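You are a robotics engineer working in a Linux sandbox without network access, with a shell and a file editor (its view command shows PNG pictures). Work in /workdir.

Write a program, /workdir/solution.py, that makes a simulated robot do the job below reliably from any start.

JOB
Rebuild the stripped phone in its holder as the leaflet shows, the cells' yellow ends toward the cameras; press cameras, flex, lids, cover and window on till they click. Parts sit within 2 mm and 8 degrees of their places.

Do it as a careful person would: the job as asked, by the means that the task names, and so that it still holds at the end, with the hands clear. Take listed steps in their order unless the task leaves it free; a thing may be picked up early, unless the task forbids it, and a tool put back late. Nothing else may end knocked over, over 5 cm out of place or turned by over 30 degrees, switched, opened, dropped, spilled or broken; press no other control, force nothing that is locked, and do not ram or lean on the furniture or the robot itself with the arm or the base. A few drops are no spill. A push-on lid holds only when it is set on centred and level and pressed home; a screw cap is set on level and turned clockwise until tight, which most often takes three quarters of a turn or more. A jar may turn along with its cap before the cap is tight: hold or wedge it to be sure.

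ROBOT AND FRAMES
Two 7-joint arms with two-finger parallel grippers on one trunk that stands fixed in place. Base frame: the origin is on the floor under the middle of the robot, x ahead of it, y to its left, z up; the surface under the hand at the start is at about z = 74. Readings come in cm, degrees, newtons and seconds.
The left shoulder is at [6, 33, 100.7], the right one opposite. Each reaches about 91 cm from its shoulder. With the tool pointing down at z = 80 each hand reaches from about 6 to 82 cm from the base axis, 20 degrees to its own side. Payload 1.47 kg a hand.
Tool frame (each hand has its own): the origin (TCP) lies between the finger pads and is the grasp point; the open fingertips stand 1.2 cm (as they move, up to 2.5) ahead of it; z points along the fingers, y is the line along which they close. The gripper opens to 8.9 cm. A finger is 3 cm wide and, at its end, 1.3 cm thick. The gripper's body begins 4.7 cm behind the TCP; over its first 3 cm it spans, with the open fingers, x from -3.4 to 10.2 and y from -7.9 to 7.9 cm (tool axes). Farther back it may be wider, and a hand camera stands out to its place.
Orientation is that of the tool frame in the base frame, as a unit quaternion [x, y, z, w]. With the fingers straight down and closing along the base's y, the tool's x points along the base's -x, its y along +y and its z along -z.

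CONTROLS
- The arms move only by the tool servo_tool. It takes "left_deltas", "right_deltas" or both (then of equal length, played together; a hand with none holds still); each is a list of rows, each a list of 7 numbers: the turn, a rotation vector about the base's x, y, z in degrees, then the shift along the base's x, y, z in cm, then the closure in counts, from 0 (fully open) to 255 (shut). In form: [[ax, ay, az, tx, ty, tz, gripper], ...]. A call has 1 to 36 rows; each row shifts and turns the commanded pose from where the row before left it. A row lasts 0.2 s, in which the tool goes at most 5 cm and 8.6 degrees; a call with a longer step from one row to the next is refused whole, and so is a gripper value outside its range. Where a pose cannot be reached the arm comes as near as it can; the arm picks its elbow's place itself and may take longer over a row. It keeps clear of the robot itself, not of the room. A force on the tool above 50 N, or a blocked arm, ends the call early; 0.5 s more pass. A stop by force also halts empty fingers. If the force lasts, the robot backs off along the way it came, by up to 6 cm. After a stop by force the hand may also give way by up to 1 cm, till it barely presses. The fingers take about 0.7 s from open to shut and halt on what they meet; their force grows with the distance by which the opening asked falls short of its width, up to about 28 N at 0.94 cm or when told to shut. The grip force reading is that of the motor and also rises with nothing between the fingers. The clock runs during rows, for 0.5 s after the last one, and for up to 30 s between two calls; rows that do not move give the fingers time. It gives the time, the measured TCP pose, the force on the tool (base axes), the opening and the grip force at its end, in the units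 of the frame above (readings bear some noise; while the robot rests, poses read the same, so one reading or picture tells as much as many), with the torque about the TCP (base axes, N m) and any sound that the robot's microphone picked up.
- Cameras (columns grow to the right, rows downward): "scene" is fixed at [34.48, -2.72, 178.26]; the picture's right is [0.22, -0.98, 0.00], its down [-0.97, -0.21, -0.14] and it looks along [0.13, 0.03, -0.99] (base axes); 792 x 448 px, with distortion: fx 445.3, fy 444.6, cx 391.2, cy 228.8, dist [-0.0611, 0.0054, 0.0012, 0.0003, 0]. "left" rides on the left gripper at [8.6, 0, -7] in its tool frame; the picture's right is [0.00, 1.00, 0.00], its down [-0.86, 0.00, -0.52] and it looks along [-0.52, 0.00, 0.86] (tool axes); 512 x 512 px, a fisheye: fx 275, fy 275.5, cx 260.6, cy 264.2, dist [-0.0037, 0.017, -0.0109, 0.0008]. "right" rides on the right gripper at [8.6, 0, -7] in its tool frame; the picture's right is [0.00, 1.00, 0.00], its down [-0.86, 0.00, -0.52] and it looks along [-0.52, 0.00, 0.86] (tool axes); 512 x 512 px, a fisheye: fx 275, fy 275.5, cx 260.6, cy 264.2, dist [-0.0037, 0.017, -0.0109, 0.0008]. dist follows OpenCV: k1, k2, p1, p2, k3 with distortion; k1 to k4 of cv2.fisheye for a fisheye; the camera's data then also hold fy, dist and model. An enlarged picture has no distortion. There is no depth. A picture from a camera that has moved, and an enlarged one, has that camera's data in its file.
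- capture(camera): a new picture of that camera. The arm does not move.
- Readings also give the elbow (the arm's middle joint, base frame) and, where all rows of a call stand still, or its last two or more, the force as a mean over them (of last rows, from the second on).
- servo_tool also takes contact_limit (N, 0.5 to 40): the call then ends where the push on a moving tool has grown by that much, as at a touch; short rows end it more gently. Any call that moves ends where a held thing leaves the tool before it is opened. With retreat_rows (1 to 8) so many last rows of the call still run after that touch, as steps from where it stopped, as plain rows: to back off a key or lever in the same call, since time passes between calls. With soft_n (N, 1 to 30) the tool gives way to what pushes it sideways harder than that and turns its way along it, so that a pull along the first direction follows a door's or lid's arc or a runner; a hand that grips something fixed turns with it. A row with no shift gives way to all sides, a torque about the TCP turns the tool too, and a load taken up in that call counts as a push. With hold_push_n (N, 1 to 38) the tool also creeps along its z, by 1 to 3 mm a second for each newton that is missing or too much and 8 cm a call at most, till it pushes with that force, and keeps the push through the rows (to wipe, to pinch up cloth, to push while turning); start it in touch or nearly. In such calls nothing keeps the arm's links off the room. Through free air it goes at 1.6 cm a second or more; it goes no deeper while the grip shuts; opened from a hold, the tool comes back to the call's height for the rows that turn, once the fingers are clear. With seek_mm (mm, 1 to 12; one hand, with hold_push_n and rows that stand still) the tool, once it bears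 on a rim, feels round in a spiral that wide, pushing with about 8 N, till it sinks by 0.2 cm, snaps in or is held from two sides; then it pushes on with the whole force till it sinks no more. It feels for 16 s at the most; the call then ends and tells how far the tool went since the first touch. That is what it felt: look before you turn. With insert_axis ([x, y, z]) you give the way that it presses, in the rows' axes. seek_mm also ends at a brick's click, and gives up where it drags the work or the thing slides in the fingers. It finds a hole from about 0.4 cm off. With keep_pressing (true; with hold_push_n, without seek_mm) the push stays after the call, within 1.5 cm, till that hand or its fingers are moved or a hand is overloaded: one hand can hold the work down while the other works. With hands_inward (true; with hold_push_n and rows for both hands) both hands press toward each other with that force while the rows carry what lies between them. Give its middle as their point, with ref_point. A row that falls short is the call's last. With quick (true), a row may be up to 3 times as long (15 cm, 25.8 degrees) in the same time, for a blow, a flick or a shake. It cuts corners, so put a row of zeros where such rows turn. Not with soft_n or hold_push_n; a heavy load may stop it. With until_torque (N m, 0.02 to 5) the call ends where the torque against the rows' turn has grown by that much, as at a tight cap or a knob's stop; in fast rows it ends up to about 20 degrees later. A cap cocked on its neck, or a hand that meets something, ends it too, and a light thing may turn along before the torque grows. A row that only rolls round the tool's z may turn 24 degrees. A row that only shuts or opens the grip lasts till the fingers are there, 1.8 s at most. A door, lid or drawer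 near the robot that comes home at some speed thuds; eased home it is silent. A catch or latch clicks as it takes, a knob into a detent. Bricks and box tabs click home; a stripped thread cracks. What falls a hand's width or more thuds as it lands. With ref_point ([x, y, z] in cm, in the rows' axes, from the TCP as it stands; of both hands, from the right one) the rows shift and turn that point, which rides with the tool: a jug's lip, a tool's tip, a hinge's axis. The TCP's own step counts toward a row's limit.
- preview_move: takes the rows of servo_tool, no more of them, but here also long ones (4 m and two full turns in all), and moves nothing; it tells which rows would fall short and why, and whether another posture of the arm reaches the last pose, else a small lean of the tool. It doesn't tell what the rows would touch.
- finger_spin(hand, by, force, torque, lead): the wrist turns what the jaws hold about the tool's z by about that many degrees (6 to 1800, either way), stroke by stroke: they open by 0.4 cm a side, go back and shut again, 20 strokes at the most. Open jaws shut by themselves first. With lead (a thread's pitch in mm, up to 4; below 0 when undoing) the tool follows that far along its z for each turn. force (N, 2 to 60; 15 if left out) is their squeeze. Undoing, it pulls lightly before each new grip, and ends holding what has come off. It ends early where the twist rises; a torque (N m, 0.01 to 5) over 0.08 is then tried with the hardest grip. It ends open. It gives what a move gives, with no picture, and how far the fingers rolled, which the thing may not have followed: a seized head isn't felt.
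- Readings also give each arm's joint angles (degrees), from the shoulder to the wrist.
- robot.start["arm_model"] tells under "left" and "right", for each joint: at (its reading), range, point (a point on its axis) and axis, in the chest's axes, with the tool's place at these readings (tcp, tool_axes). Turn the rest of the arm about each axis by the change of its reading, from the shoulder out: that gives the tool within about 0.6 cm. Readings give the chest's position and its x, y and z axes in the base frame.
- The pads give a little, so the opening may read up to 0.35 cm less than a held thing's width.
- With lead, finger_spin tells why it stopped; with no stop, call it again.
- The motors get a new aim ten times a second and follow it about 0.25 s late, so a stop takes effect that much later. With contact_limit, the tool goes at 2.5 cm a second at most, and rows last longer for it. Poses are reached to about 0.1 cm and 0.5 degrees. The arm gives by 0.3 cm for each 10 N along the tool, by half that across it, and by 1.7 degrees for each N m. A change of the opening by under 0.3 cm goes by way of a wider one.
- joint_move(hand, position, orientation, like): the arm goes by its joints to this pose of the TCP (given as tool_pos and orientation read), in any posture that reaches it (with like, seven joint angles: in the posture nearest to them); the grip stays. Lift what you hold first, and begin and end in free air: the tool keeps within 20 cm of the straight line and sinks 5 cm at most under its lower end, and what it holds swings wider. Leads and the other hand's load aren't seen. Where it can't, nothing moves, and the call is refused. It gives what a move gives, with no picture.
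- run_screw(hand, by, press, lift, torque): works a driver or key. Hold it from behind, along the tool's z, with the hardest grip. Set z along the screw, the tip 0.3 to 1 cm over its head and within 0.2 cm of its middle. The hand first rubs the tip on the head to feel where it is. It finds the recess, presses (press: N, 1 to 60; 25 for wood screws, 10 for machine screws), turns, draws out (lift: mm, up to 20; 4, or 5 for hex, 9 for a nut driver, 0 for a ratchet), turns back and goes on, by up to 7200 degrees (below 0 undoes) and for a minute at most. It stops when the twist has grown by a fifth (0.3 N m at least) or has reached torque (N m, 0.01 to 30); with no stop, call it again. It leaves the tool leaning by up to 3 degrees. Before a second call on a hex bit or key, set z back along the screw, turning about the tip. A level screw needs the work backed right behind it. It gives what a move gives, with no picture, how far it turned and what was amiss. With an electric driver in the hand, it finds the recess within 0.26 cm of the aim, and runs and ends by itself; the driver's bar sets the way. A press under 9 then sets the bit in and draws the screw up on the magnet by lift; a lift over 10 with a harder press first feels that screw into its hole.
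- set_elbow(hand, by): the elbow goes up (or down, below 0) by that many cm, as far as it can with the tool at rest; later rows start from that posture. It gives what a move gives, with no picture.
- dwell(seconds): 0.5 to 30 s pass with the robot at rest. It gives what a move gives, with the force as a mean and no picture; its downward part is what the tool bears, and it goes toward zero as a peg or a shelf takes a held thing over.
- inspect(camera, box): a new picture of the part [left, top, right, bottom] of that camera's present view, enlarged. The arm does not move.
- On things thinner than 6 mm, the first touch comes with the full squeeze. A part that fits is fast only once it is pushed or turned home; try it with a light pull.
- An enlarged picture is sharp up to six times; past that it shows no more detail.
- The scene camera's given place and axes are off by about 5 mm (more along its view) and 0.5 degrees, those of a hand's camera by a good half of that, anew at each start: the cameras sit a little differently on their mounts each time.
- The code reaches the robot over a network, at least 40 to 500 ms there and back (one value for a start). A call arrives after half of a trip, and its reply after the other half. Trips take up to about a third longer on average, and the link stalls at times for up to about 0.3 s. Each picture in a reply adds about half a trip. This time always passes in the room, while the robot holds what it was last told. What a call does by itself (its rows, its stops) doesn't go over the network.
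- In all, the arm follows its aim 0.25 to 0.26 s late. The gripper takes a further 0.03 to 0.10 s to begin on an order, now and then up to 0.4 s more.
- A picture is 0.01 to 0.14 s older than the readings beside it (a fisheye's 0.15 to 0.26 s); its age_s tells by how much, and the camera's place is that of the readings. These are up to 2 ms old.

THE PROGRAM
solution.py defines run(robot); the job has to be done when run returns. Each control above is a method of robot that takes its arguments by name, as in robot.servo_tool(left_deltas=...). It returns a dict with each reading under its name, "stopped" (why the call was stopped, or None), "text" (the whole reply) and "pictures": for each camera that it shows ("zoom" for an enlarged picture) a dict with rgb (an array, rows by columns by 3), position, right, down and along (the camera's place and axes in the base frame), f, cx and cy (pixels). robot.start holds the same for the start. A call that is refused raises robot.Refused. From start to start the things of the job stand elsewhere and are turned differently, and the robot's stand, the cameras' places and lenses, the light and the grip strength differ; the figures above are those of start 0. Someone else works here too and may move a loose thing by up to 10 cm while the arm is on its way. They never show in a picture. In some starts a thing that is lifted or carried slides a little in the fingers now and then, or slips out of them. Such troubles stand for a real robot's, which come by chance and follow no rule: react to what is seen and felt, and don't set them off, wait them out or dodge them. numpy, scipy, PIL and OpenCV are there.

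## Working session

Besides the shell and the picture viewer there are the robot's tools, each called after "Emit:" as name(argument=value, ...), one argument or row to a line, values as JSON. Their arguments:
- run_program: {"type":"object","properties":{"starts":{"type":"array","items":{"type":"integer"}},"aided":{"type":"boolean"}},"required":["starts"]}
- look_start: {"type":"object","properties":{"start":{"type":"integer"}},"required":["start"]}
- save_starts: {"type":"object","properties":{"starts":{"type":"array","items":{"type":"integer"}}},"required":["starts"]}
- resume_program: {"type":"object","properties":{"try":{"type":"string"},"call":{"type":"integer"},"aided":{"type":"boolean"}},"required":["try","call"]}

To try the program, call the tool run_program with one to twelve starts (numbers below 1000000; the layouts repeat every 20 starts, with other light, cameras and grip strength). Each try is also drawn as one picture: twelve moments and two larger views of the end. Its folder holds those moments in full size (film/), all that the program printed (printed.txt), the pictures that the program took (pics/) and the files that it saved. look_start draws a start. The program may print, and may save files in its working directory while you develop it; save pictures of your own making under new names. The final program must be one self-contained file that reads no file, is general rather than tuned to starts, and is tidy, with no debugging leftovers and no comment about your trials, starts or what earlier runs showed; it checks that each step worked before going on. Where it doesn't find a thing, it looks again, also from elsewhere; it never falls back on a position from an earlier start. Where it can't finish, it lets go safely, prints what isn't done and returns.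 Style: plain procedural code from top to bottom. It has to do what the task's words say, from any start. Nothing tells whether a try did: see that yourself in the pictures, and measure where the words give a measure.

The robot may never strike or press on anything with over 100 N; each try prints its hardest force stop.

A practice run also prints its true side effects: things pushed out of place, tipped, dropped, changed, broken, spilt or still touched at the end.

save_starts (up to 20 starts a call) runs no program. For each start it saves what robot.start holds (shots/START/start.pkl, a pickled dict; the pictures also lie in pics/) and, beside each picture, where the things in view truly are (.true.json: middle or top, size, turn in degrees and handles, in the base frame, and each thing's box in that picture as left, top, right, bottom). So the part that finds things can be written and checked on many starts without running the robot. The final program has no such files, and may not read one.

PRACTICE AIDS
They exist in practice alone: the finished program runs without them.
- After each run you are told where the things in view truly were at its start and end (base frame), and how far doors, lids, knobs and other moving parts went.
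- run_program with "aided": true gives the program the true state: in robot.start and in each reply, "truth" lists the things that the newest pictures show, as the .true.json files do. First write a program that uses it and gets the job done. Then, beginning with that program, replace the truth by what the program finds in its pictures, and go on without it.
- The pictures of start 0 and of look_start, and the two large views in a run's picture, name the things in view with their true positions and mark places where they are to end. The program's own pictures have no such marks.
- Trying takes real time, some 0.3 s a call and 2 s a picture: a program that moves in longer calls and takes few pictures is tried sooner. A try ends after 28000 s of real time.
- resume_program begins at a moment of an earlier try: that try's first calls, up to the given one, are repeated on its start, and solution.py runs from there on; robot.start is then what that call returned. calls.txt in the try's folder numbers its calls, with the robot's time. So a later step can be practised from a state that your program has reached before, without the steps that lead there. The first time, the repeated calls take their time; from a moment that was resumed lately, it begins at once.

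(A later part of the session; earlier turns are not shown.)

```bash
cd /workdir && ls && wc -l src/*.py && cat build.sh && cat src/h_handle.py
```

```text
__pycache__
an4.py
an5.py
ba.py
build.sh
calls.py
dev.py
ed.py
ex1.py
ex10.py
ex11.py
ex2.py
ex3.py
ex4.py
ex5.py
ex6.py
ex7.py
ex8.py
ex9.py
exp1.py
exp10.py
exp11.py
exp12.py
exp13.py
exp2.py
exp3.py
exp4.py
exp5.py
exp6.py
exp7.py
exp8.py
exp9.py
gba.py
layouts.py
lib0.py
lint.py
loadtape.py
mont.py
pics
pics.py
pics2.py
replay.py
rough.py
rp.py
runs
sh.sh
shots
show.py
solution.py
src
start0
summ.py
t1.py
t10.py
t11.py
t12.py
t13.py
t14.py
t15.py
t16.py
t17.py
t18.py
t19.py
t2.py
t20.py
t21.py
t22.py
t23.py
t24.py
t25.py
t26.py
t27.py
t28.py
t29.py
t3.py
t30.py
t31.py
t32.py
t33.py
t34.py
t35.py
t36.py
t37.py
t38.py
t39.py
t4.py
t40.py
t41.py
t42.py
t43.py
t44.py
t45.py
t46.py
t47.py
t48.py
t49.py
t5.py
t50.py
t51.py
t52.py
t53.py
t54.py
t55.py
t56.py
t57.py
t58.py
t6.py
t60.py
t7.py
t8.py
t9.py
tape.py
tmp
traces.py
va.py
    17 src/a_head.py
   151 src/b_shapes.py
   241 src/c_geometry.py
   111 src/d_fit.py
   176 src/e_search.py
   239 src/f_arm.py
   478 src/g_look.py
   397 src/h_handle.py
   117 src/i_place.py
   186 src/j_run.py
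  2113 total
#!/bin/bash
# build.sh            -> final program
# build.sh dev [x.py] -> with tape, overrides and traces
cd /workdir
if [ "$1" = dev ]; then shift; cat src/*.py "$@" tape.py traces.py > solution.py; [ -n "$RESUME" ] && echo "RESUME = $RESUME" >> solution.py; else cat src/*.py > solution.py; fi
python3 -m py_compile solution.py && wc -l solution.py


# ---------------------------------------------------------------------------------------------
# Gripping
# ---------------------------------------------------------------------------------------------

SLACK = 0.5             # by which the fingers are wider than a part as they come down over it
SQUEEZE = 0.45          # by which they are asked to be narrower, for about 11 N
LEAST_DEPTH = 0.33      # the pads begin 0.2 above the fingertips


def holds_across(name, width):
    return (width > 7) == (name in BY_THE_ENDS)


def grips_on(job, name, pose, solids, slack, glancing=False):
    """The ways to take a part at the pose by its highest block: over the fingers' whole width, or
    glancing, with only their edges. Each has a point between the fingertips, level with the middle
    of the block's top, the room for the fingers below that point, and the depth that they need."""
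    blocks = sorted((block for block in SHAPES[name] if block[6] > block[5]), key=lambda block: block[6])
    x, y, length, width, _, _, top, _ = BY_THE_ENDS.get(name, blocks[-1])
    solids = solids + solids_of(blocks[:-1], pose)
    grips = []
    for yaw in range(0, 360, 15 if period_of(name) == 1 else 90):
        span, across = (length, width) if yaw % 180 == 0 else (width, length)
        if not holds_across(name, across):
            continue
        axes = pose[:3, :3] @ turn(UP * yaw)
        slant = np.arcsin(abs(axes[2, 1]))
        centred = pose_at(apply(pose, (x, y, top)), np.degrees(np.arctan2(-axes[0, 1], axes[1, 1])))
        half = span / 2 * np.hypot(*axes[:2, 0])
        spare = (FINGER_WIDTH / 2 + half - 0.6) if glancing else min(abs(FINGER_WIDTH - span) / 2 + 0.2, 1.0)
        outer = np.linspace(across / 2 + 0.05, (across + slack) / 2 + FINGER_THICKNESS, 7)
        prints = grid(np.linspace(-0.5, 0.5, 17) * (FINGER_WIDTH + 0.25), np.r_[outer, -outer])
        for offset in np.linspace(-1, 1, 17 if glancing else 9) * (1.0 if period_of(name) == 1 else spare):
            point = centred @ pose_at((offset, 0, 0))
            room = point[2, 3] - top_under(apply(point, prints), solids, table_level(job))
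            ends = np.clip((offset - FINGER_WIDTH / 2, offset + FINGER_WIDTH / 2), -half, half) + (0.4, -0.4)
            need = LEAST_DEPTH + across / 2 * np.sin(slant) - max(ends * axes[2, 0])
            grips.append(dict(yaw=yaw, offset=offset, point=point, width=across, half=half, room=room, need=need,
                              slant=slant, lean=0))
    return grips


def leaned(grip, lean):
    return dict(grip, point=leaning(grip["point"], lean), lean=lean)


def hand_at(grip, depth):
    """The hand's pose when its tips reach the depth below the grip's point."""
    corner = np.sin(np.radians(abs(grip["lean"]))) * FINGER_WIDTH / 2
    return shifted(grip["point"] @ pose_at(UP * tip_drop(grip["width"])), UP * (corner - depth))


def above(job, pose):
    return at_height(pose, travel_height(job))


def strain(job, hand, pose):
    """A small cost for a stretched arm, a wrung wrist and a change of hands, and a larger one for
    the left arm near the right and for a grip like one that has failed; infinite if the hand
    cannot come down on the pose."""
    if not (within_reach(job, hand, pose) and within_reach(job, hand, above(job, pose))):
        return np.inf
    out = np.linalg.norm(pose[:2, 3] - SHOULDER[:2] * (1, hand["side"]))
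    roll = posture(hand, pose)[6]
    alike = [np.linalg.norm((pose - old)[:3, 3]) for old in job["failed"]
             if abs(wrap(yaw_of(pose) - yaw_of(old), 180)) < 20]
    again = sum(0.4 / (1 + distance) for distance in alike if distance < 3)
    across = max(-18 - pose[1, 3], 0) * (hand["side"] > 0)
    return 0.004 * max(out - 55, 0) + 0.0003 * abs(roll) + 0.03 * (hand is not job["busy"]) + 0.1 * across + again


def cheapest(plans):
    return min((plan for plan in plans if plan["cost"] < np.inf), key=lambda plan: plan["cost"], default=None)


def plan_fitting(job, thing, seat):
    """The best hand and grip for taking a part that lies flat straight to its seat, or None."""
    name, solids = thing["name"], obstacles(job, thing)
    picks = [grip for grip in grips_on(job, name, thing["pose"], solids, SLACK) if grip["room"] > LEAST_DEPTH]
    puts = grips_on(job, name, seat_pose(job, seat), solids, 0.3)
    plans = []
    for hand in job["hands"]:
        own = [[(grip, strain(job, hand, hand_at(grip, 0.4))) for grip in grips] for grips in (picks, puts)]
        for (pick, pick_cost), (put, put_cost) in product(*own):
            if abs(pick["offset"] - put["offset"]) < 1e-6 and (pick["yaw"] - put["yaw"]) % period_of(name) == 0:
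                depth = min(pick["room"], float(np.clip(put["room"] - 0.05, 0.45, 0.6)))
                gap = max(depth - put["room"], 0)
                camera = np.linalg.norm(apply(put["point"], CAMERA[:3, 3])[:2] - job["holder"][:2, 3])
                cost = gap + max(0.4 - depth, 0) + 0.08 * abs(pick["offset"]) + 0.004 * camera + pick_cost + put_cost
                plans.append(dict(cost=cost, hand=hand, take=pick, put=put, depth=depth, gap=gap))
    return cheapest(plans)


def plan_taking(job, thing):
    """The best hand and grip for only lifting the part, or None. To reach far the hand may lean;
    it then needs more depth where its low corner is beyond the part."""
    name, slack = thing["name"], SLACK + 0.3 * (not thing.get("flat", True))
    far = np.linalg.norm(np.abs(middle_of(thing)[:2]) - SHOULDER[:2]) > 70
    leans = [0, *(way * lean for lean in (4, 8, 12, 17, 22, 28)[:6 if far else 3] for way in (1, -1))]
    plans = []
    for straight in grips_on(job, name, thing["pose"], obstacles(job, thing), slack, glancing=True):
        for hand in job["hands"]:
            for lean in leans:
                grip, angle = leaned(straight, lean), np.radians(abs(lean))
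                beyond = np.sign(lean) * grip["offset"] + FINGER_WIDTH / 2 * np.cos(angle) - grip["half"] + 0.4
                need = grip["need"] + max(beyond, 0) * np.tan(angle)
                depth = min(grip["room"], max(min(MODELS[name]["height"] + 0.05, 0.6), need + 0.25))
                lack, effort = max(need + 0.07 - depth, 0), strain(job, hand, hand_at(grip, depth))
                if effort < np.inf:
                    cost = 3 * lack + grip["slant"] + 0.08 * abs(grip["offset"]) + 0.03 * abs(lean) + effort
                    plans.append(dict(cost=cost, hand=hand, take=grip, depth=max(depth, need), lack=lack))
                    break
    return cheapest(plans)


def holding(hand):
    return width_of(hand) > hand["asked"] + SQUEEZE / 3


def take(job, thing, plan):
    """Grip the thing as planned and lift it. Gives its pose in the hand's frame, or None."""
    hand, grip, name, depth = plan["hand"], plan["take"], thing["name"], plan["depth"]
    radius = MODELS[name]["radius"] + 0.9
    goal = hand_at(grip, depth)
    there = hand is job["busy"] and np.abs(above(job, goal) - hand["aim"]).max() < 0.3
    if not there and travel(job, hand, above(job, goal)):
        return None
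    move(job, hand, above(job, goal), grip["width"] + SLACK + 0.3 * (not thing["flat"]), rest=0)
    move(job, hand, shifted(goal, UP * (depth + 0.5 + 2 * grip["slant"])), step=0.5, contact_limit=5)

    # Centre the fingers on the part as it lies now.
    view = look_at(job, hand, middle_of(thing), radius)
    doubt = (0.3, 0.3, 0.05, 0.2, 0.2, 3) if thing["flat"] else (0.3, 0.3, 0.1, 1, 1, 2)
    pose, share = track([view], name, thing["pose"], doubt, (0.3, *FINE))
    if share < 0.45:
        return None
    miss = (pose @ inverse(thing["pose"]) @ goal - view["hand"])[:3, 3]
    twist = wrap(yaw_of(pose) - yaw_of(thing["pose"])) * (period_of(name) > 1)
    goal = pose_at(hand["aim"][:3, 3] + miss, axes=turn(UP * twist) @ hand["aim"][:3, :3])
    move(job, hand, at_height(goal, hand["aim"][2, 3]), rest=0)

    # Take the depth from a touch on what the part lies on, where the fingers have room for that.
    spare, bearing = grip["room"] - depth, {}
    if thing["flat"] and spare < 0.4:
        move(job, hand, shifted(goal, -UP * (spare + 0.3)), step=0.1, contact_limit=2)
        if spare > 0.12:
            move(job, hand, shifted(hand["aim"], UP * spare), rest=0)
        else:
            depth, bearing = grip["room"], dict(wait=4, hold_push_n=1.5, insert_axis=[0, 0, -1])
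    else:
        move(job, hand, goal, step=0.1, contact_limit=2)
    blocked = hand["aim"][2, 3] > goal[2, 3] + depth + 0.2
    if not blocked:
        move(job, hand, width=grip["width"] * np.cos(grip["slant"]) - SQUEEZE, rest=3, **bearing)
    if blocked or not holding(hand) or width_of(hand) > grip["width"] + 0.25 + grip["slant"]:
        job["failed"].append(goal)
        return None

    move(job, hand, shifted(hand["aim"], UP * 1.2), step=0.4)
    held = inverse(hand_at(grip, depth - 0.02)) @ thing["pose"]
    if thing["flat"]:
        view = look_at(job, hand, apply(hand["aim"] @ held, UP * 0.3), radius)
        pose, share = track([view], name, view["hand"] @ held, (0.2, 0.2, 0.04, 1, 1, 1.5), (0.25, *FINE))
        held = inverse(view["hand"]) @ pose if share > 0.45 else None
    return held if holding(hand) else None


def let_go(job, hand):
    """Open the fingers a little and lift them clear."""
    move(job, hand, width=max(width_of(hand) + 0.4, hand["asked"]), rest=2)
    move(job, hand, shifted(hand["aim"], UP * 1.0), step=0.5, rest=0)
    rise(job, hand)


def free_places(job, hand, thing, held, suits):
    """Poses of the hand that would lay the held thing on bare table that suits it, away from where
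    it lay: the roomiest and nearest first."""
    solids, middle = obstacles(job, thing) + solids_of(SHAPES[thing["name"]], thing["pose"]), job["holder"][:3, 3]
    _, _, length, width = SHAPES[thing["name"]][0][:4]
    spots = at_height(job["holder"], table_level(job) - held[2, 3])[:3, 3] + grid(range(-13, 12, 2), range(-30, 27, 2))
    beyond = np.maximum(np.linalg.norm(spots[:, :2] - SHOULDER[:2] * (1, -1), axis=1) - 62, 0)
    spots = spots[np.argsort(np.linalg.norm(spots - hand["aim"][:3, 3], axis=1) + 10 * beyond)]
    yaws = sorted(range(0, 360, 20), key=lambda yaw: abs(wrap(yaw - yaw_of(hand["aim"]))))
    for margin in (3.0, 1.8, 0.8):
        area = grid(*(np.arange(-side / 2 - margin, side / 2 + margin + 0.2, 0.4) for side in (length, width)))
        for spot in spots:
            if top_under(spot + 0.7 * margin * AROUND, solids, 0.0):
                continue
            for pose in (pose_at(spot, yaw) for yaw in yaws):
                lying = on_table(job, pose @ held)
                points = apply(lying, area)
                bare = points[:, 0].min() > middle[0] - 19 and not top_under(points, solids, 0.0)
                if bare and strain(job, hand, pose) < 0.15 and suits(lying):
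                    yield pose


def lower(job, hand, z):
    """Bring the hand down till what it holds touches, at about the height z."""
    move(job, hand, at_height(hand["aim"], z + 2.0), step=1.0, rest=0, contact_limit=4)
    move(job, hand, at_height(hand["aim"], z - 1.0), step=0.15, contact_limit=2)


def lay_down(job, hand, thing, held, suits=lambda pose: True):
    """Lay the held thing on a free place, and look for it if it is lost on the way."""
    pose = next(free_places(job, hand, thing, held, suits), at_height(hand["aim"], table_level(job) - held[2, 3]))
    forget(job, thing)
    travel(job, hand, above(job, pose))
    if holding(hand):
        lower(job, hand, pose[2, 3])
    kept, lying = holding(hand), on_table(job, hand["aim"] @ held)
    let_go(job, hand)
    if kept:
        job["loose"].insert(0, dict(name=thing["name"], pose=lying, score=0.95))
    else:
        look_for(job, part_of(thing), lying[:3, 3])


def clear_sightings(job, thing):
    """Forget a part that has been taken up, and the poorer readings of it."""
    job["loose"] = [other for other in others(job, thing)
                    if other["score"] > 0.5 or not covers(thing, middle_of(other), 0.5)]


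def top_of(name, pose, along=0.0):
    """A level pose on the top of the part, at a share of its length from the middle."""
    x, y, length, _, _, _, top, _ = max(SHAPES[name], key=lambda block: block[6])
    return upright(pose @ pose_at((x + along * length, y, top)))


def bring_tips(job, choices):
    """Bring a hand's shut fingertips over the best of the choices, each a cost and a pose for the
    tips. Gives that choice with its hand and the hand's pose, as a list; empty if no hand gets there."""
    plans = [dict(choice, hand=hand, pose=shifted(choice["tips"], UP * tip_drop(0)))
             for choice in choices for hand in job["hands"]]
    plan = cheapest(dict(plan, cost=plan["cost"] + strain(job, plan["hand"], plan["pose"])) for plan in plans)
    if plan is None or travel(job, plan["hand"], above(job, plan["pose"])):
        return []
    move(job, plan["hand"], width=0, rest=0)
    return [plan]


def press(job, spot, solids, force, drag=NONE):
    """Press on the spot with shut fingertips, so that they miss the solids as far as may be. With a
    drag, slide what is there that far."""
    prints, choices = grid(np.linspace(-1.65, 1.65, 12), np.linspace(-1.35, 1.35, 10)), []
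    for yaw in QUARTERS:
        for offset in grid((0, -0.5, 0.5, -1, 1, -1.5, 1.5), (0, -0.6, 0.6, -1.2, 1.2)):
            tips = spot @ pose_at(NONE, yaw) @ pose_at(offset)
            room = tips[2, 3] - top_under(apply(tips, prints), solids, 0.0)
            cost = max(0.15 - room, 0) * 4 + 0.05 * np.linalg.norm(offset) + 0.5 * (np.abs(offset).max() > 1.1)
            choices.append(dict(cost=cost, tips=tips))
    for plan in bring_tips(job, choices):
        hand = plan["hand"]
        move(job, hand, shifted(plan["pose"], UP * 1.2), step=0.5, rest=0, contact_limit=force)
        move(job, hand, shifted(plan["pose"], -UP * (0.5 + force / 30)), step=0.1, contact_limit=force)
        if drag.any():
            goal = shifted(hand["aim"], drag + 0.05 * unit(drag))
            move(job, hand, goal, step=0.04, wait=3, rest=3, hold_push_n=force)
            move(job, hand, shifted(hand["aim"], UP * 0.5), step=0.05, rest=0)
        rise(job, hand)


def push(job, thing, solids, way):
    """Push the thing square-on with the side of the shut fingertips, as nearly along the way as
    lets them pass over the solids."""
    length, width, top = *SHAPES[thing["name"]][0][2:4], MODELS[thing["name"]]["height"]
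    stroke, choices = 2.8 + max(length, width) / 4, []
    swept = grid(np.arange(-1.7, stroke + 1.7, 0.3), np.linspace(-1.7, 1.7, 12))
    for yaw, aside in product(QUARTERS, (0, -0.3, 0.3)):
        along, across = (length, width) if yaw % 180 == 0 else (width, length)
        edge = upright(thing["pose"] @ pose_at(UP * top, yaw) @ pose_at((-along / 2, aside * across, 0)))
        tips = edge @ pose_at((-2.0, 0, 0))
        room = edge[2, 3] - top_under(apply(tips, swept), solids, table_level(job)) - 0.2
        cost = 4 * max(0.3 - room, 0) + 0.5 * (1 - way @ edge[:3, 0]) ** 2 + 0.5 * abs(aside)
        tips = shifted(tips, -UP * min(room, 0.6))
        choices += [dict(cost=cost, tips=tips @ pose_at(NONE, roll), way=edge[:3, 0]) for roll in QUARTERS]
    for plan in bring_tips(job, choices):
        hand = plan["hand"]
        if not move(job, hand, plan["pose"], step=0.3, contact_limit=3)["stopped"]:
            move(job, hand, shifted(hand["aim"], stroke * plan["way"]), step=0.1, contact_limit=5)
            move(job, hand, shifted(hand["aim"], -0.5 * plan["way"]), rest=0)
        rise(job, hand)


def slide_clear(job, thing):
    """Slide the thing away from what stands highest round it: under the fingertips or, if it is
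    large and slopes, before them. Where one has not moved it, the other is tried."""
    solids, middle = obstacles(job, thing), middle_of(thing)
    ring = np.concatenate([footprint(thing, margin) for margin in (0.3, 1.0, 1.7)])
    heights = [top_under(point[None], solids, table_level(job)) - table_level(job) for point in ring]
    inward = unit(job["holder"][:3, 3] - middle + (0.1, 0, 0))
    way = unit((heights @ unit(middle - ring) + 0.01 * inward) * (1, 1, 0))
    slopes = MODELS[thing["name"]]["radius"] > 2.5 and tilt_of(thing["pose"]) > 8
    if sum(np.linalg.norm(middle - old) < 0.8 for old in job["slid"]) % 2 != slopes:
        push(job, thing, solids, way)
    else:
        press(job, top_of(thing["name"], thing["pose"]), solids, 3, 2.5 * way)
    job["slid"].append(middle)
    job["failed"] = [old for old in job["failed"] if not covers(thing, old[:3, 3], 1.5)]
    thing.update(pose=shifted(thing["pose"], 1.2 * way), score=0.49)
    thing.pop("flat")


def set_aside(job, thing, **options):
    """Take the thing from wherever it lies, and lay it flat where there is room round it. If there
    is no grip with room for the fingers, or it has slipped them twice, only slide it clear."""
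    plan = plan_taking(job, thing)
    failures = sum(covers(thing, old[:3, 3], 1.5) for old in job["failed"])
    if plan is None or plan["lack"] > 0.2 or failures >= 2:
        return slide_clear(job, thing)
    held = take(job, thing, plan)
    if held is None:
        thing.pop("flat")
        let_go(job, plan["hand"])
    else:
        clear_sightings(job, thing)
        lay_down(job, plan["hand"], thing, held, **options)


# ---------------------------------------------------------------------------------------------
# Righting a part that has fallen over
# ---------------------------------------------------------------------------------------------
# The hand takes the part with a corner of its fingers while it leans far to one side, and sets it
# down leaning to the other. That rolls the part onto its next face.

FAR_LEAN, CAMERA_LEAN = 65, 39      # as far as the hand's body and its camera clear the table


@cache
def hull_of(width):
    """Points on those sides of the hand that come low when it leans."""
    def line(x, half, z):
        return grid((x,), np.linspace(-half, half, 2 + int(2.5 * half))) + UP * z

    fingers = [line(x, width / 2 + 2 + max(z, 0), z) for x in (-1.5, 1.5) for z in np.arange(-2, 4.7, 0.8)]
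    camera = [line(x, 2.5, 6) for x in np.arange(-10.2, -3, 0.8)]
    body = [line(-3.4, 7, 4.7)] + [line(3.4 + z // 12, 7, z) for z in np.arange(4.7, 29, 1.5)]
    return np.concatenate(fingers + camera + body)


def hand_clear(job, pose, width, solids):
    """Whether the leaning hand keeps off the robot, the leaflet, the wall and all on the table."""
    points = apply(pose, hull_of(width))
    x, y, _ = (points - job["holder"][:3, 3]).T
    low = points[:, 2] < travel_height(job)
    inside = points[:, 0].min() > 20 and x.max() < 21 and y.min() > -40 and y[low].max() < 33
    return inside and not hidden(points - UP * 0.4, points + UP, solids).any()


def plan_rolling(job, name, pose, solids):
    """The best hand and grip for rolling a shape over where it lies at the pose, or None. Rolls
    toward the right come first, so that one carries on from the other; only a flex on its side
    shows which way its top is."""
    body, top, plans = BY_THE_ENDS.get(name, SHAPES[name][0]), MODELS[name]["height"], []
    step = 180 if "on its" in name else 15 if period_of(name) == 1 else 90
    for yaw in range(180 * (name == "flex on its side"), 360, step):
        length, width = body[2:4] if yaw % 180 == 0 else body[3:1:-1]
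        slender = length > 6 * top or "board" in name
        inside = max(min(length - 0.15, 0.8 if period_of(name) == 1 else 0.5), length - 2.4)
        offset = length / 2 - inside - FINGER_WIDTH / 2 * np.cos(np.radians(FAR_LEAN))
        point = pose @ pose_at((*body[:2], top), yaw) @ pose_at((offset, 0, 0))
        grip = dict(yaw=yaw, offset=offset, point=point, width=width, room=top, slant=0)
        fits = np.degrees(np.arcsin((length - inside + 0.3) / FINGER_WIDTH))
        back = min(fits, CAMERA_LEAN if slender else 90 - FAR_LEAN)
        start, end = hand_at(leaned(grip, FAR_LEAN), top), hand_at(leaned(grip, -back), top)
        if not holds_across(name, width) or not all(hand_clear(job, stage, width, solids) for stage in (start, end)):
            continue
        for hand in job["hands"]:
            if hand["side"] * pose[1, 3] > -8 and within_reach(job, hand, start):
                cost = sum(strain(job, hand, stage) for stage in (start, upright(start), *stages(start, end)))
                cost += (yaw_of(start) < 0) - slender * length
                plans.append(dict(cost=cost, hand=hand, take=leaned(grip, FAR_LEAN), depth=top, end=end))
    return cheapest(plans)


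def roll_over(job, thing):
    """Roll the thing onto its next face; where there is no room for that, move it to where there is."""
    def plan_at(pose, margin=0.2):
        return plan_rolling(job, thing["name"], pose, [(box, half + (margin, margin, 0.2)) for box, half in solids])

    def roomy(pose):
        return all(plan_at(pose @ pose_at(NONE, yaw), 1.2) for yaw in (-5, 5))

    solids = obstacles(job, thing)
    plan = thing["flat"] and plan_at(thing["pose"])
    if not plan:
        return set_aside(job, thing, suits=roomy)
    hand = plan["hand"]
    if take(job, thing, plan) is not None:
        move(job, hand, above(job, hand["aim"]), step=1.0, rest=0)
        if not lean_to(job, hand, above(job, plan["end"])):
            lower(job, hand, plan["end"][2, 3])
    let_go(job, hand)
    forget(job, thing)
    look_for(job, part_of(thing), middle_of(thing))
```

```bash
cd /workdir && cat src/f_arm.py && cat src/j_run.py
```

```text
# ---------------------------------------------------------------------------------------------
# The arms
# ---------------------------------------------------------------------------------------------
# A hand's pose is its tool's, turned so that z points up and the camera sits at -x. The fingers
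# close along y.

FLIP = np.diag([-1.0, 1.0, -1.0, 1.0])
CAMERA = FLIP @ pose_at((8.6, 0, -7), axes=turn((0, -31.16, 0)) @ turn((0, 0, 90)))
SHOULDER = np.array([6.0, 33.0, 100.7])
UPPER_ARM, FOREARM, WRIST_OUT, WRIST_UP = 29.77, 35.12, 7.6, 24.7
ELBOW_OFFSETS = (10.16, 22.91)      # the second and fourth joints' zeros against straight links
OPENING, FINGER_WIDTH, FINGER_THICKNESS = 8.89, 3.0, 1.3


def tip_drop(width):
    """How far the fingertips stand below the hand's origin: they swing on links."""
    return np.sqrt(5.5 ** 2 - (width / 2 - 0.9) ** 2) - 3.0


def finger_solids(pose, width):
    """Boxes round the fingers, as far as they hide things from the hand's camera."""
    blocks = [(0, side * (width / 2 + thick / 2 + 0.03), 3.1, thick, 0, foot - tip_drop(width), 3.0, None)
              for side in (-1, 1) for thick, foot in ((0.9, 0.05), (1.4, 1.5), (3.0, 3.5))]
    return solids_of(blocks, pose)


def tool_pose(reply, name):
    axes = Rotation.from_quat(reply[name + "_orientation"]).as_matrix()
    return pose_at(reply[name + "_tool_pos"], axes=axes) @ FLIP


def new_hand(start, name):
    return dict(name=name, side=1 if name == "left" else -1, aim=tool_pose(start, name), asked=OPENING,
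                reading=start, lens=start["pictures"][name], mount=CAMERA, gain=np.ones(3, np.float32))


def angle_about(axis, start, end):
    return np.degrees(np.arctan2(axis @ np.cross(start, end), start @ end))


def posture(hand, pose):
    """The joint angles that bring the hand to the pose with the elbow straight up from the line
    between shoulder and wrist. None where the pose is out of reach."""
    side, back = hand["side"], pose[:3, 2]
    forearm = flange = apply(pose, UP * WRIST_UP) - SHOULDER * (1, side, 1)
    for _ in range(1 if back[2] > 0.999 else 4):
        offset = unit(forearm - back * (forearm @ back))
        x, y, z = flange - WRIST_OUT * offset
        heading, out, span = np.arctan2(y, x), np.hypot(x, y), np.linalg.norm((x, y, z))
        if out < 14 or span > UPPER_ARM + FOREARM - 0.8:
            return None
        lift = np.arctan2(out, z) - np.arccos((UPPER_ARM ** 2 + span ** 2 - FOREARM ** 2) / (2 * UPPER_ARM * span))
        bend = np.pi - np.arccos((UPPER_ARM ** 2 + FOREARM ** 2 - span ** 2) / (2 * UPPER_ARM * FOREARM))
        second, fourth = np.degrees(lift) - ELBOW_OFFSETS[0], np.degrees(bend) + ELBOW_OFFSETS[1]
        pitch = np.radians(second + fourth)
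        forearm = np.array([np.sin(pitch) * np.cos(heading), np.sin(pitch) * np.sin(heading), np.cos(pitch)])
    fifth = angle_about(forearm, np.array([-np.sin(heading), np.cos(heading), 0]), np.cross(back, offset))
    sixth = np.degrees(np.arccos(-back @ forearm))
    seventh = angle_about(back, -offset, pose[:3, 0])
    return np.array([-side * np.degrees(heading), second, 0, fourth, -side * fifth, sixth, side * seventh])


def elbow_clear(job, hand, joints):
    """Whether the elbow keeps off the wall on the right at all of these joint angles."""
    first, second = np.radians(np.transpose(joints)[:2])
    y = hand["side"] * (SHOULDER[1] - UPPER_ARM * np.sin(second + np.radians(ELBOW_OFFSETS[0])) * np.sin(first))
    return np.min(y) > job["holder"][1, 3] - 35.3


def within_reach(job, hand, pose):
    """Whether the arm gets there without a wrung wrist, and without the elbow, the hand or the
    camera standing out toward the wall on the right or the leaflet behind the work."""
    joints = posture(hand, pose)
    if joints is None or abs(joints[6]) > 160 + tilt_of(pose) / 6 or not elbow_clear(job, hand, joints):
        return False
    if tilt_of(pose) > 15 and joints[3] > 168:
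        return False
    camera, place = apply(pose, CAMERA[:3, 3]) - job["holder"][:3, 3], (pose - job["holder"])[:3, 3]
    return camera[0] < max(21, place[0] + 3 + tilt_of(pose) / 15) and min(camera[1], place[1] - 3) > -40


def touched(reply):
    return "row's line" in str(reply["stopped"])


def width_of(hand):
    return hand["reading"][hand["name"] + "_width"]


def arrived(job, hand, reply, goal):
    """Count the clicks, less the pops that undo them, and note where the hand is now aimed: after
    a touch, on the line it followed."""
    heard = str(reply.get("heard"))
    job["clicks"] += heard.count("snap") + heard.count("click") - heard.count("pop")
    read = tool_pose(reply, hand["name"])
    if touched(reply):
        way = unit((goal - hand["aim"])[:3, 3])
        goal = shifted(goal, way * (way @ (read - goal)[:3, 3]))
    elif reply["stopped"]:
        goal = read
    hand.update(reading=reply, aim=goal)
    return reply


def move(job, hand, goal=None, width=None, step=3.0, rest=1, wait=0, **options):
    """Go straight to the goal and ask the fingers for the width; wait and rest are the rows that
    stand still before and after."""
    goal = hand["aim"] if goal is None else goal
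    before = 255 * (1 - hand["asked"] / OPENING)
    hand["asked"] = hand["asked"] if width is None else float(np.clip(width, 0, OPENING))
    closure = 255 * (1 - hand["asked"] / OPENING)
    change = np.r_[turn_of(goal @ inverse(hand["aim"])), goal[:3, 3] - hand["aim"][:3, 3]]
    count = np.ceil(max(np.linalg.norm(change[:3]) / 6, np.linalg.norm(change[3:]) / step))
    count = int(np.clip(count, 1, 36 - rest - wait))
    still = [0.0] * 6
    rows = [[*still, before]] * wait + [[*(change / count).tolist(), closure]] * count + [[*still, closure]] * rest
    reply = job["robot"].servo_tool(**{hand["name"] + "_deltas": rows}, **options)
    return arrived(job, hand, reply, goal)


def swing(job, hand, goal):
    """Go to the goal by the joints. Gives why the hand did not get there, if it did not."""
    try:
        reply = job["robot"].joint_move(
            hand=hand["name"], position=goal[:3, 3].tolist(), like=posture(hand, goal).tolist(),
            orientation=Rotation.from_matrix((goal @ FLIP)[:3, :3]).as_quat().tolist())
    except job["robot"].Refused as refusal:
        return str(refusal)
    return arrived(job, hand, reply, goal)["stopped"]


def at_height(pose, z):
    return shifted(pose, UP * (z - pose[2, 3]))


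def travel_height(job):
    """The height of the hand at which what it holds clears the phone."""
    return job["holder"][2, 3] + 5.0


def upright(pose):
    return pose_at(pose[:3, 3], yaw_of(pose))


def leaning(pose, lean):
    """The pose leaning about the line along which the fingers close; above zero, away from the camera."""
    return pose @ pose_at(NONE, axes=turn((0, lean, 0)))


def stages(start, end):
    """Poses on the straight way to the end, some 20 degrees apart."""
    vector = turn_of(end @ inverse(start))
    shares = np.linspace(0, 1, 2 + int(np.linalg.norm(vector) / 24))[1:]
    return [pose_at((start + share * (end - start))[:3, 3], axes=turn(share * vector) @ start[:3, :3])
            for share in shares]


def lean_to(job, hand, goal):
    """Change the hand's lean stage by stage, so that the elbow stays in its place. Gives why it
    stopped, if it did."""
    for pose in stages(hand["aim"], goal):
        stopped = posture(hand, pose) is not None and swing(job, hand, pose)
        if stopped:
            return stopped


def rise(job, hand, width=None):
    """Lift the hand to the travel height, and there stand it up if it leans far."""
    stopped = None
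    if hand["aim"][2, 3] < travel_height(job) - 1.0 or width is not None:
        goal = at_height(hand["aim"], max(travel_height(job), hand["aim"][2, 3]))
        stopped = move(job, hand, goal, width, rest=0)["stopped"]
    return lean_to(job, hand, upright(hand["aim"])) if tilt_of(hand["aim"]) > 30 else stopped


def park(job, hand):
    """Lift the hand and put it aside, out of the other's way."""
    if job["busy"] is hand:
        job["busy"] = None
        rise(job, hand)
        swing(job, hand, inner_pose(job, hand, shifted(hand["aim"], UP * 3)))
    swing(job, hand, pose_at((32, 58, 104), 180) if hand["side"] > 0 else pose_at((45, -34, 104), -90))


def inner_pose(job, hand, pose):
    """The nearest pose in the open middle of the table, with the arm half stretched and the wrist
    turned about the same."""
    middle, shoulder = job["holder"][:2, 3], SHOULDER[:2] * (1, hand["side"])
    out = np.clip(pose[:2, 3], middle + (-50, -26), middle + (10, 28)) - shoulder
    place = shoulder + unit(out) * np.clip(np.linalg.norm(out), 40, 64)
    inner = pose_at(np.r_[place, pose[2, 3]], yaw_of(pose))
    there, here = posture(hand, inner), posture(hand, pose)
    roll = here[6] if here is not None and abs(here[6]) > 110 else there[6]
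    return inner @ pose_at(NONE, hand["side"] * wrap(roll - there[6]))


def travel(job, hand, goal):
    """Bring the hand through free air to the goal: by way of the middle of the table where the
    wrist has far to turn or the elbow would swing out. Gives why it stopped, if it did."""
    if tilt_of(goal) > 30:
        return travel(job, hand, upright(goal)) or lean_to(job, hand, goal)
    if job["busy"] not in (None, hand):
        park(job, job["busy"])
    job["busy"] = hand
    stopped = rise(job, hand)
    if stopped:
        return stopped
    legs, here, there = [goal], posture(hand, hand["aim"]), posture(hand, goal)
    if here is None or abs(here[6] - there[6]) > 45 or not elbow_clear(job, hand, np.linspace(here, there, 9)):
        legs = [inner_pose(job, hand, hand["aim"]), inner_pose(job, hand, goal), goal]
    for leg in legs:
        near = np.linalg.norm(leg[:3, 3] - goal[:3, 3]) < 1 or np.linalg.norm(leg[:3, 3] - hand["aim"][:3, 3]) < 1
        if leg is goal or not near:
            stopped = swing(job, hand, leg)
            if stopped:
                return stopped


def picture_of(job, hand, box):
    """An enlarged view from the hand's camera."""
    picture = job["robot"].inspect(camera=hand["name"], box=[int(v) for v in box])["pictures"]["zoom"]
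    axes = Rotation.from_matrix(np.transpose([picture[k] for k in ("right", "down", "along")])).as_matrix()
    told, read = pose_at(picture["position"], axes=axes) @ inverse(CAMERA), tool_pose(hand["reading"], hand["name"])
    pose = pose_at((told + read)[:3, 3] / 2, axes=turn(turn_of(told @ inverse(read)) / 2) @ read[:3, :3])
    return dict(rgb=picture["rgb"] * hand["gain"], pose=pose @ hand["mount"], f=picture["f"], hand=pose,
                centre=np.array([picture["cx"], picture["cy"]]), fingers=finger_solids(pose, width_of(hand)))


def look_at(job, hand, middle, radius):
    """An enlarged view of what lies within the radius of a point."""
    lens, size = hand["lens"], hand["lens"]["rgb"].shape[0]
    x, y, z = apply(inverse(hand["aim"] @ hand["mount"]), middle)
    off = np.hypot(x, y) + 1e-6
    pixel = np.array([lens["cx"], lens["cy"]]) + lens["f"] * np.arctan2(off, z) * np.array([x, y]) / off
    half = int(np.clip(lens["f"] * np.arctan2(radius, np.hypot(off, z)), 42, 150))
    corner = np.clip(pixel - half, 0, size - 2 * half).astype(int)
    return picture_of(job, hand, (*corner, *(corner + 2 * half)))




# ---------------------------------------------------------------------------------------------
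# The job
# ---------------------------------------------------------------------------------------------

def look_closely(job, thing, seat=None):
    """Measure the thing from over its likely grip, or else from near by. Gives whether it is there."""
    plan = (seat and thing["name"] in FALLEN and plan_fitting(job, thing, seat)) or plan_taking(job, thing)
    choices = [(hand, pose) for hand in job["hands"] for pose in viewpoints(job, hand, middle_of(thing))]
    if plan:
        choices.insert(0, (plan["hand"], above(job, hand_at(plan["take"], 0.4))))
    for hand, pose in choices:
        if not travel(job, hand, pose):
            return measure(job, hand, thing)
    forget(job, thing)
    return False


def merit_of(job, thing):
    """A sighting's score, halved where it may be only a poorer reading of another."""
    shared = any(other["score"] > thing["score"] and covers(other, middle_of(thing), 0.3) for other in believed(job))
    return thing["score"] / (1 + shared)


def confirm(job, seat, least):
    """The best sighting of the seat's part that a close look bears out, or None."""
    while True:
        own = [thing for thing in job["loose"] if part_of(thing) == SEATS[seat][0]]
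        thing = max(own, key=lambda thing: merit_of(job, thing), default=None)
        if thing is None or merit_of(job, thing) <= least:
            return None
        if look_closely(job, thing, seat):
            return thing
        if thing["score"] > 0.45:
            job["missed"] = middle_of(thing)


def stray(job, part):
    """The lost part, measured, if it lies where the holder has changed; else None."""
    job["loose"] = [thing for thing in job["loose"] if part_of(thing) != part or not thing.get("stray")]
    hand, pose, before = job["noted"]
    view = holder_view(job, hand, pose)
    for patch in changed_patches(before, view["raster"])[:2]:
        patch = apply(job["holder"], patch)
        middle, (length, width), yaw = cv2.minAreaRect(patch[:, :2].astype(np.float32))
        level = top_under(np.array([(*middle, 0)]), obstacles(job), table_level(job))
        pose = pose_at((*middle, level), yaw + 90 * (width > length))
        thing = dict(name=part, pose=pose, score=1.0, stray=True, change=dict(view, patch=patch))
        job["loose"].insert(0, thing)
        if look_closely(job, thing):
            return thing
    return None


def views_by_distance(job, point):
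    """The views that cover all the table within reach, the nearest to the point first."""
    def distance(choice):
        return np.linalg.norm((choice[2] - point)[:2]) + 6 * (choice[0] is not job["busy"])

    return sorted(grid_views(job, (28, 16, 2, -12)), key=distance)


def spread_out(job):
    """Lay aside every part that leans or lies on something, the highest first, and look at what
    was under it."""
    for _ in range(12):
        for thing in believed(job):
            doubtful = thing["name"] == "cover" or thing["score"] < 0.5 or crowded(job, thing)
            if doubtful and thing["name"] != "rest" and "flat" not in thing:
                look_closely(job, thing)
        raised = [thing for thing in believed(job) if not thing.get("flat", True)]
        if not raised:
            return
        thing = max(raised, key=lambda thing: middle_of(thing)[2])
        place = middle_of(thing)
        for other in believed(job):
            if other is not thing and np.linalg.norm(middle_of(other) - place) < MODELS[thing["name"]]["radius"] + 4:
                other.pop("flat", None)
        set_aside(job, thing)
        glance(job, *views_by_distance(job, place)[0])


def locate(job, seat):
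    """Find the seat's part: where it was seen, else from one view after another, else under the cover."""
    thing = confirm(job, seat, 0.45)
    for choice in views_by_distance(job, job["missed"]):
        if thing is None:
            glance(job, *choice)
            thing = confirm(job, seat, 0.3)
    thing = thing or confirm(job, seat, 0.15)
    cover = None if thing or "cover" not in wanted(job) else confirm(job, "cover", 0.4)
    if cover:
        place = middle_of(cover)
        set_aside(job, cover)
        glance(job, *views_by_distance(job, place)[0])
        thing = confirm(job, seat, 0.15)
    return thing


def fetch_and_fit(job, thing, seat, plan):
    """Take the part to its seat as planned. Gives whether it sits."""
    hand = plan["hand"]
    held = take(job, thing, plan)
    if held is None:
        let_go(job, hand)
        return False
    clear_sightings(job, thing)
    job["clicks"] = 0
    placed = put_in(job, seat, plan, held)
    if placed and settle(job, seat):
        return True
    if holding(hand):
        lay_down(job, hand, thing, held)
    else:
        look_for(job, thing["name"], (seat_pose(job, seat) if placed else hand["aim"])[:3, 3])
    return False


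def at_seat(job, thing, seat):
    """Whether the thing has fallen nearly into its seat."""
    off = inverse(seat_pose(job, seat)) @ thing["pose"]
    return np.hypot(*off[:2, 3]) < 0.6 and abs(wrap(yaw_of(off), period_of(thing["name"]))) < 12 and tilt_of(off) < 15


def install(job, seat):
    """Find the seat's part, lay it right way up where there is room if need be, and fit it. What
    has fallen on the holder comes first. Gives whether the part sits."""
    part, job["clicks"] = SEATS[seat][0], 0
    note_holder(job)
    for _ in range(16):
        thing = (part in job["lost"] and stray(job, part)) or locate(job, seat)
        if thing is None and part in job["lost"]:
            break
        if thing is None:
            look_for(job, part, job["holder"][:3, 3])
        elif thing["name"] != part:
            roll_over(job, thing)
        elif at_seat(job, thing, seat) and settle(job, seat):
            forget(job, thing)
            return True
        elif not thing["flat"] or (plan := plan_fitting(job, thing, seat)) is None:
            set_aside(job, thing)
        elif fetch_and_fit(job, thing, seat, plan):
            return True
    return False


def prepare(job):
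    """Find the holder, measure both cameras on it, and look over the table."""
    right, left = job["hands"]
    park(job, left)
    job["holder"] = find_holder(job, right)
    seen = calibrate(job, right)
    park(job, right)
    find_holder(job, left)
    holder = mean_pose(seen + calibrate(job, left))
    job.update(holder=pose_at(holder[:3, 3], yaw_of(holder)), missed=holder[:3, 3])
    survey(job)


def withdraw(job):
    """Set down whatever the busy hand still holds, and take the hand away from the work."""
    hand = job["busy"]
    if hand is None or job["holder"] is None:
        return
    if holding(hand):
        move(job, hand, at_height(hand["aim"], table_level(job) + 1.5), step=0.3, contact_limit=3)
        let_go(job, hand)
    park(job, hand)


def run(robot):
    hands = [new_hand(robot.start, name) for name in ("right", "left")]
    job = dict(robot=robot, hands=hands, busy=None, holder=None, noted=None, filled=[], clicks=0,
               loose=[], lost=set(), missed=None, failed=[], slid=[])
    try:
        prepare(job)
        spread_out(job)
        for seat in SEATS:
            if not install(job, seat):
                raise RuntimeError(f"the {seat} could not be fitted")
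            job["filled"].append(seat)
    except (RuntimeError, robot.Refused) as trouble:
        print(f"Stopped: {trouble}. Not done:", ", ".join(seat for seat in SEATS if seat not in job["filled"]))
    withdraw(job)
```

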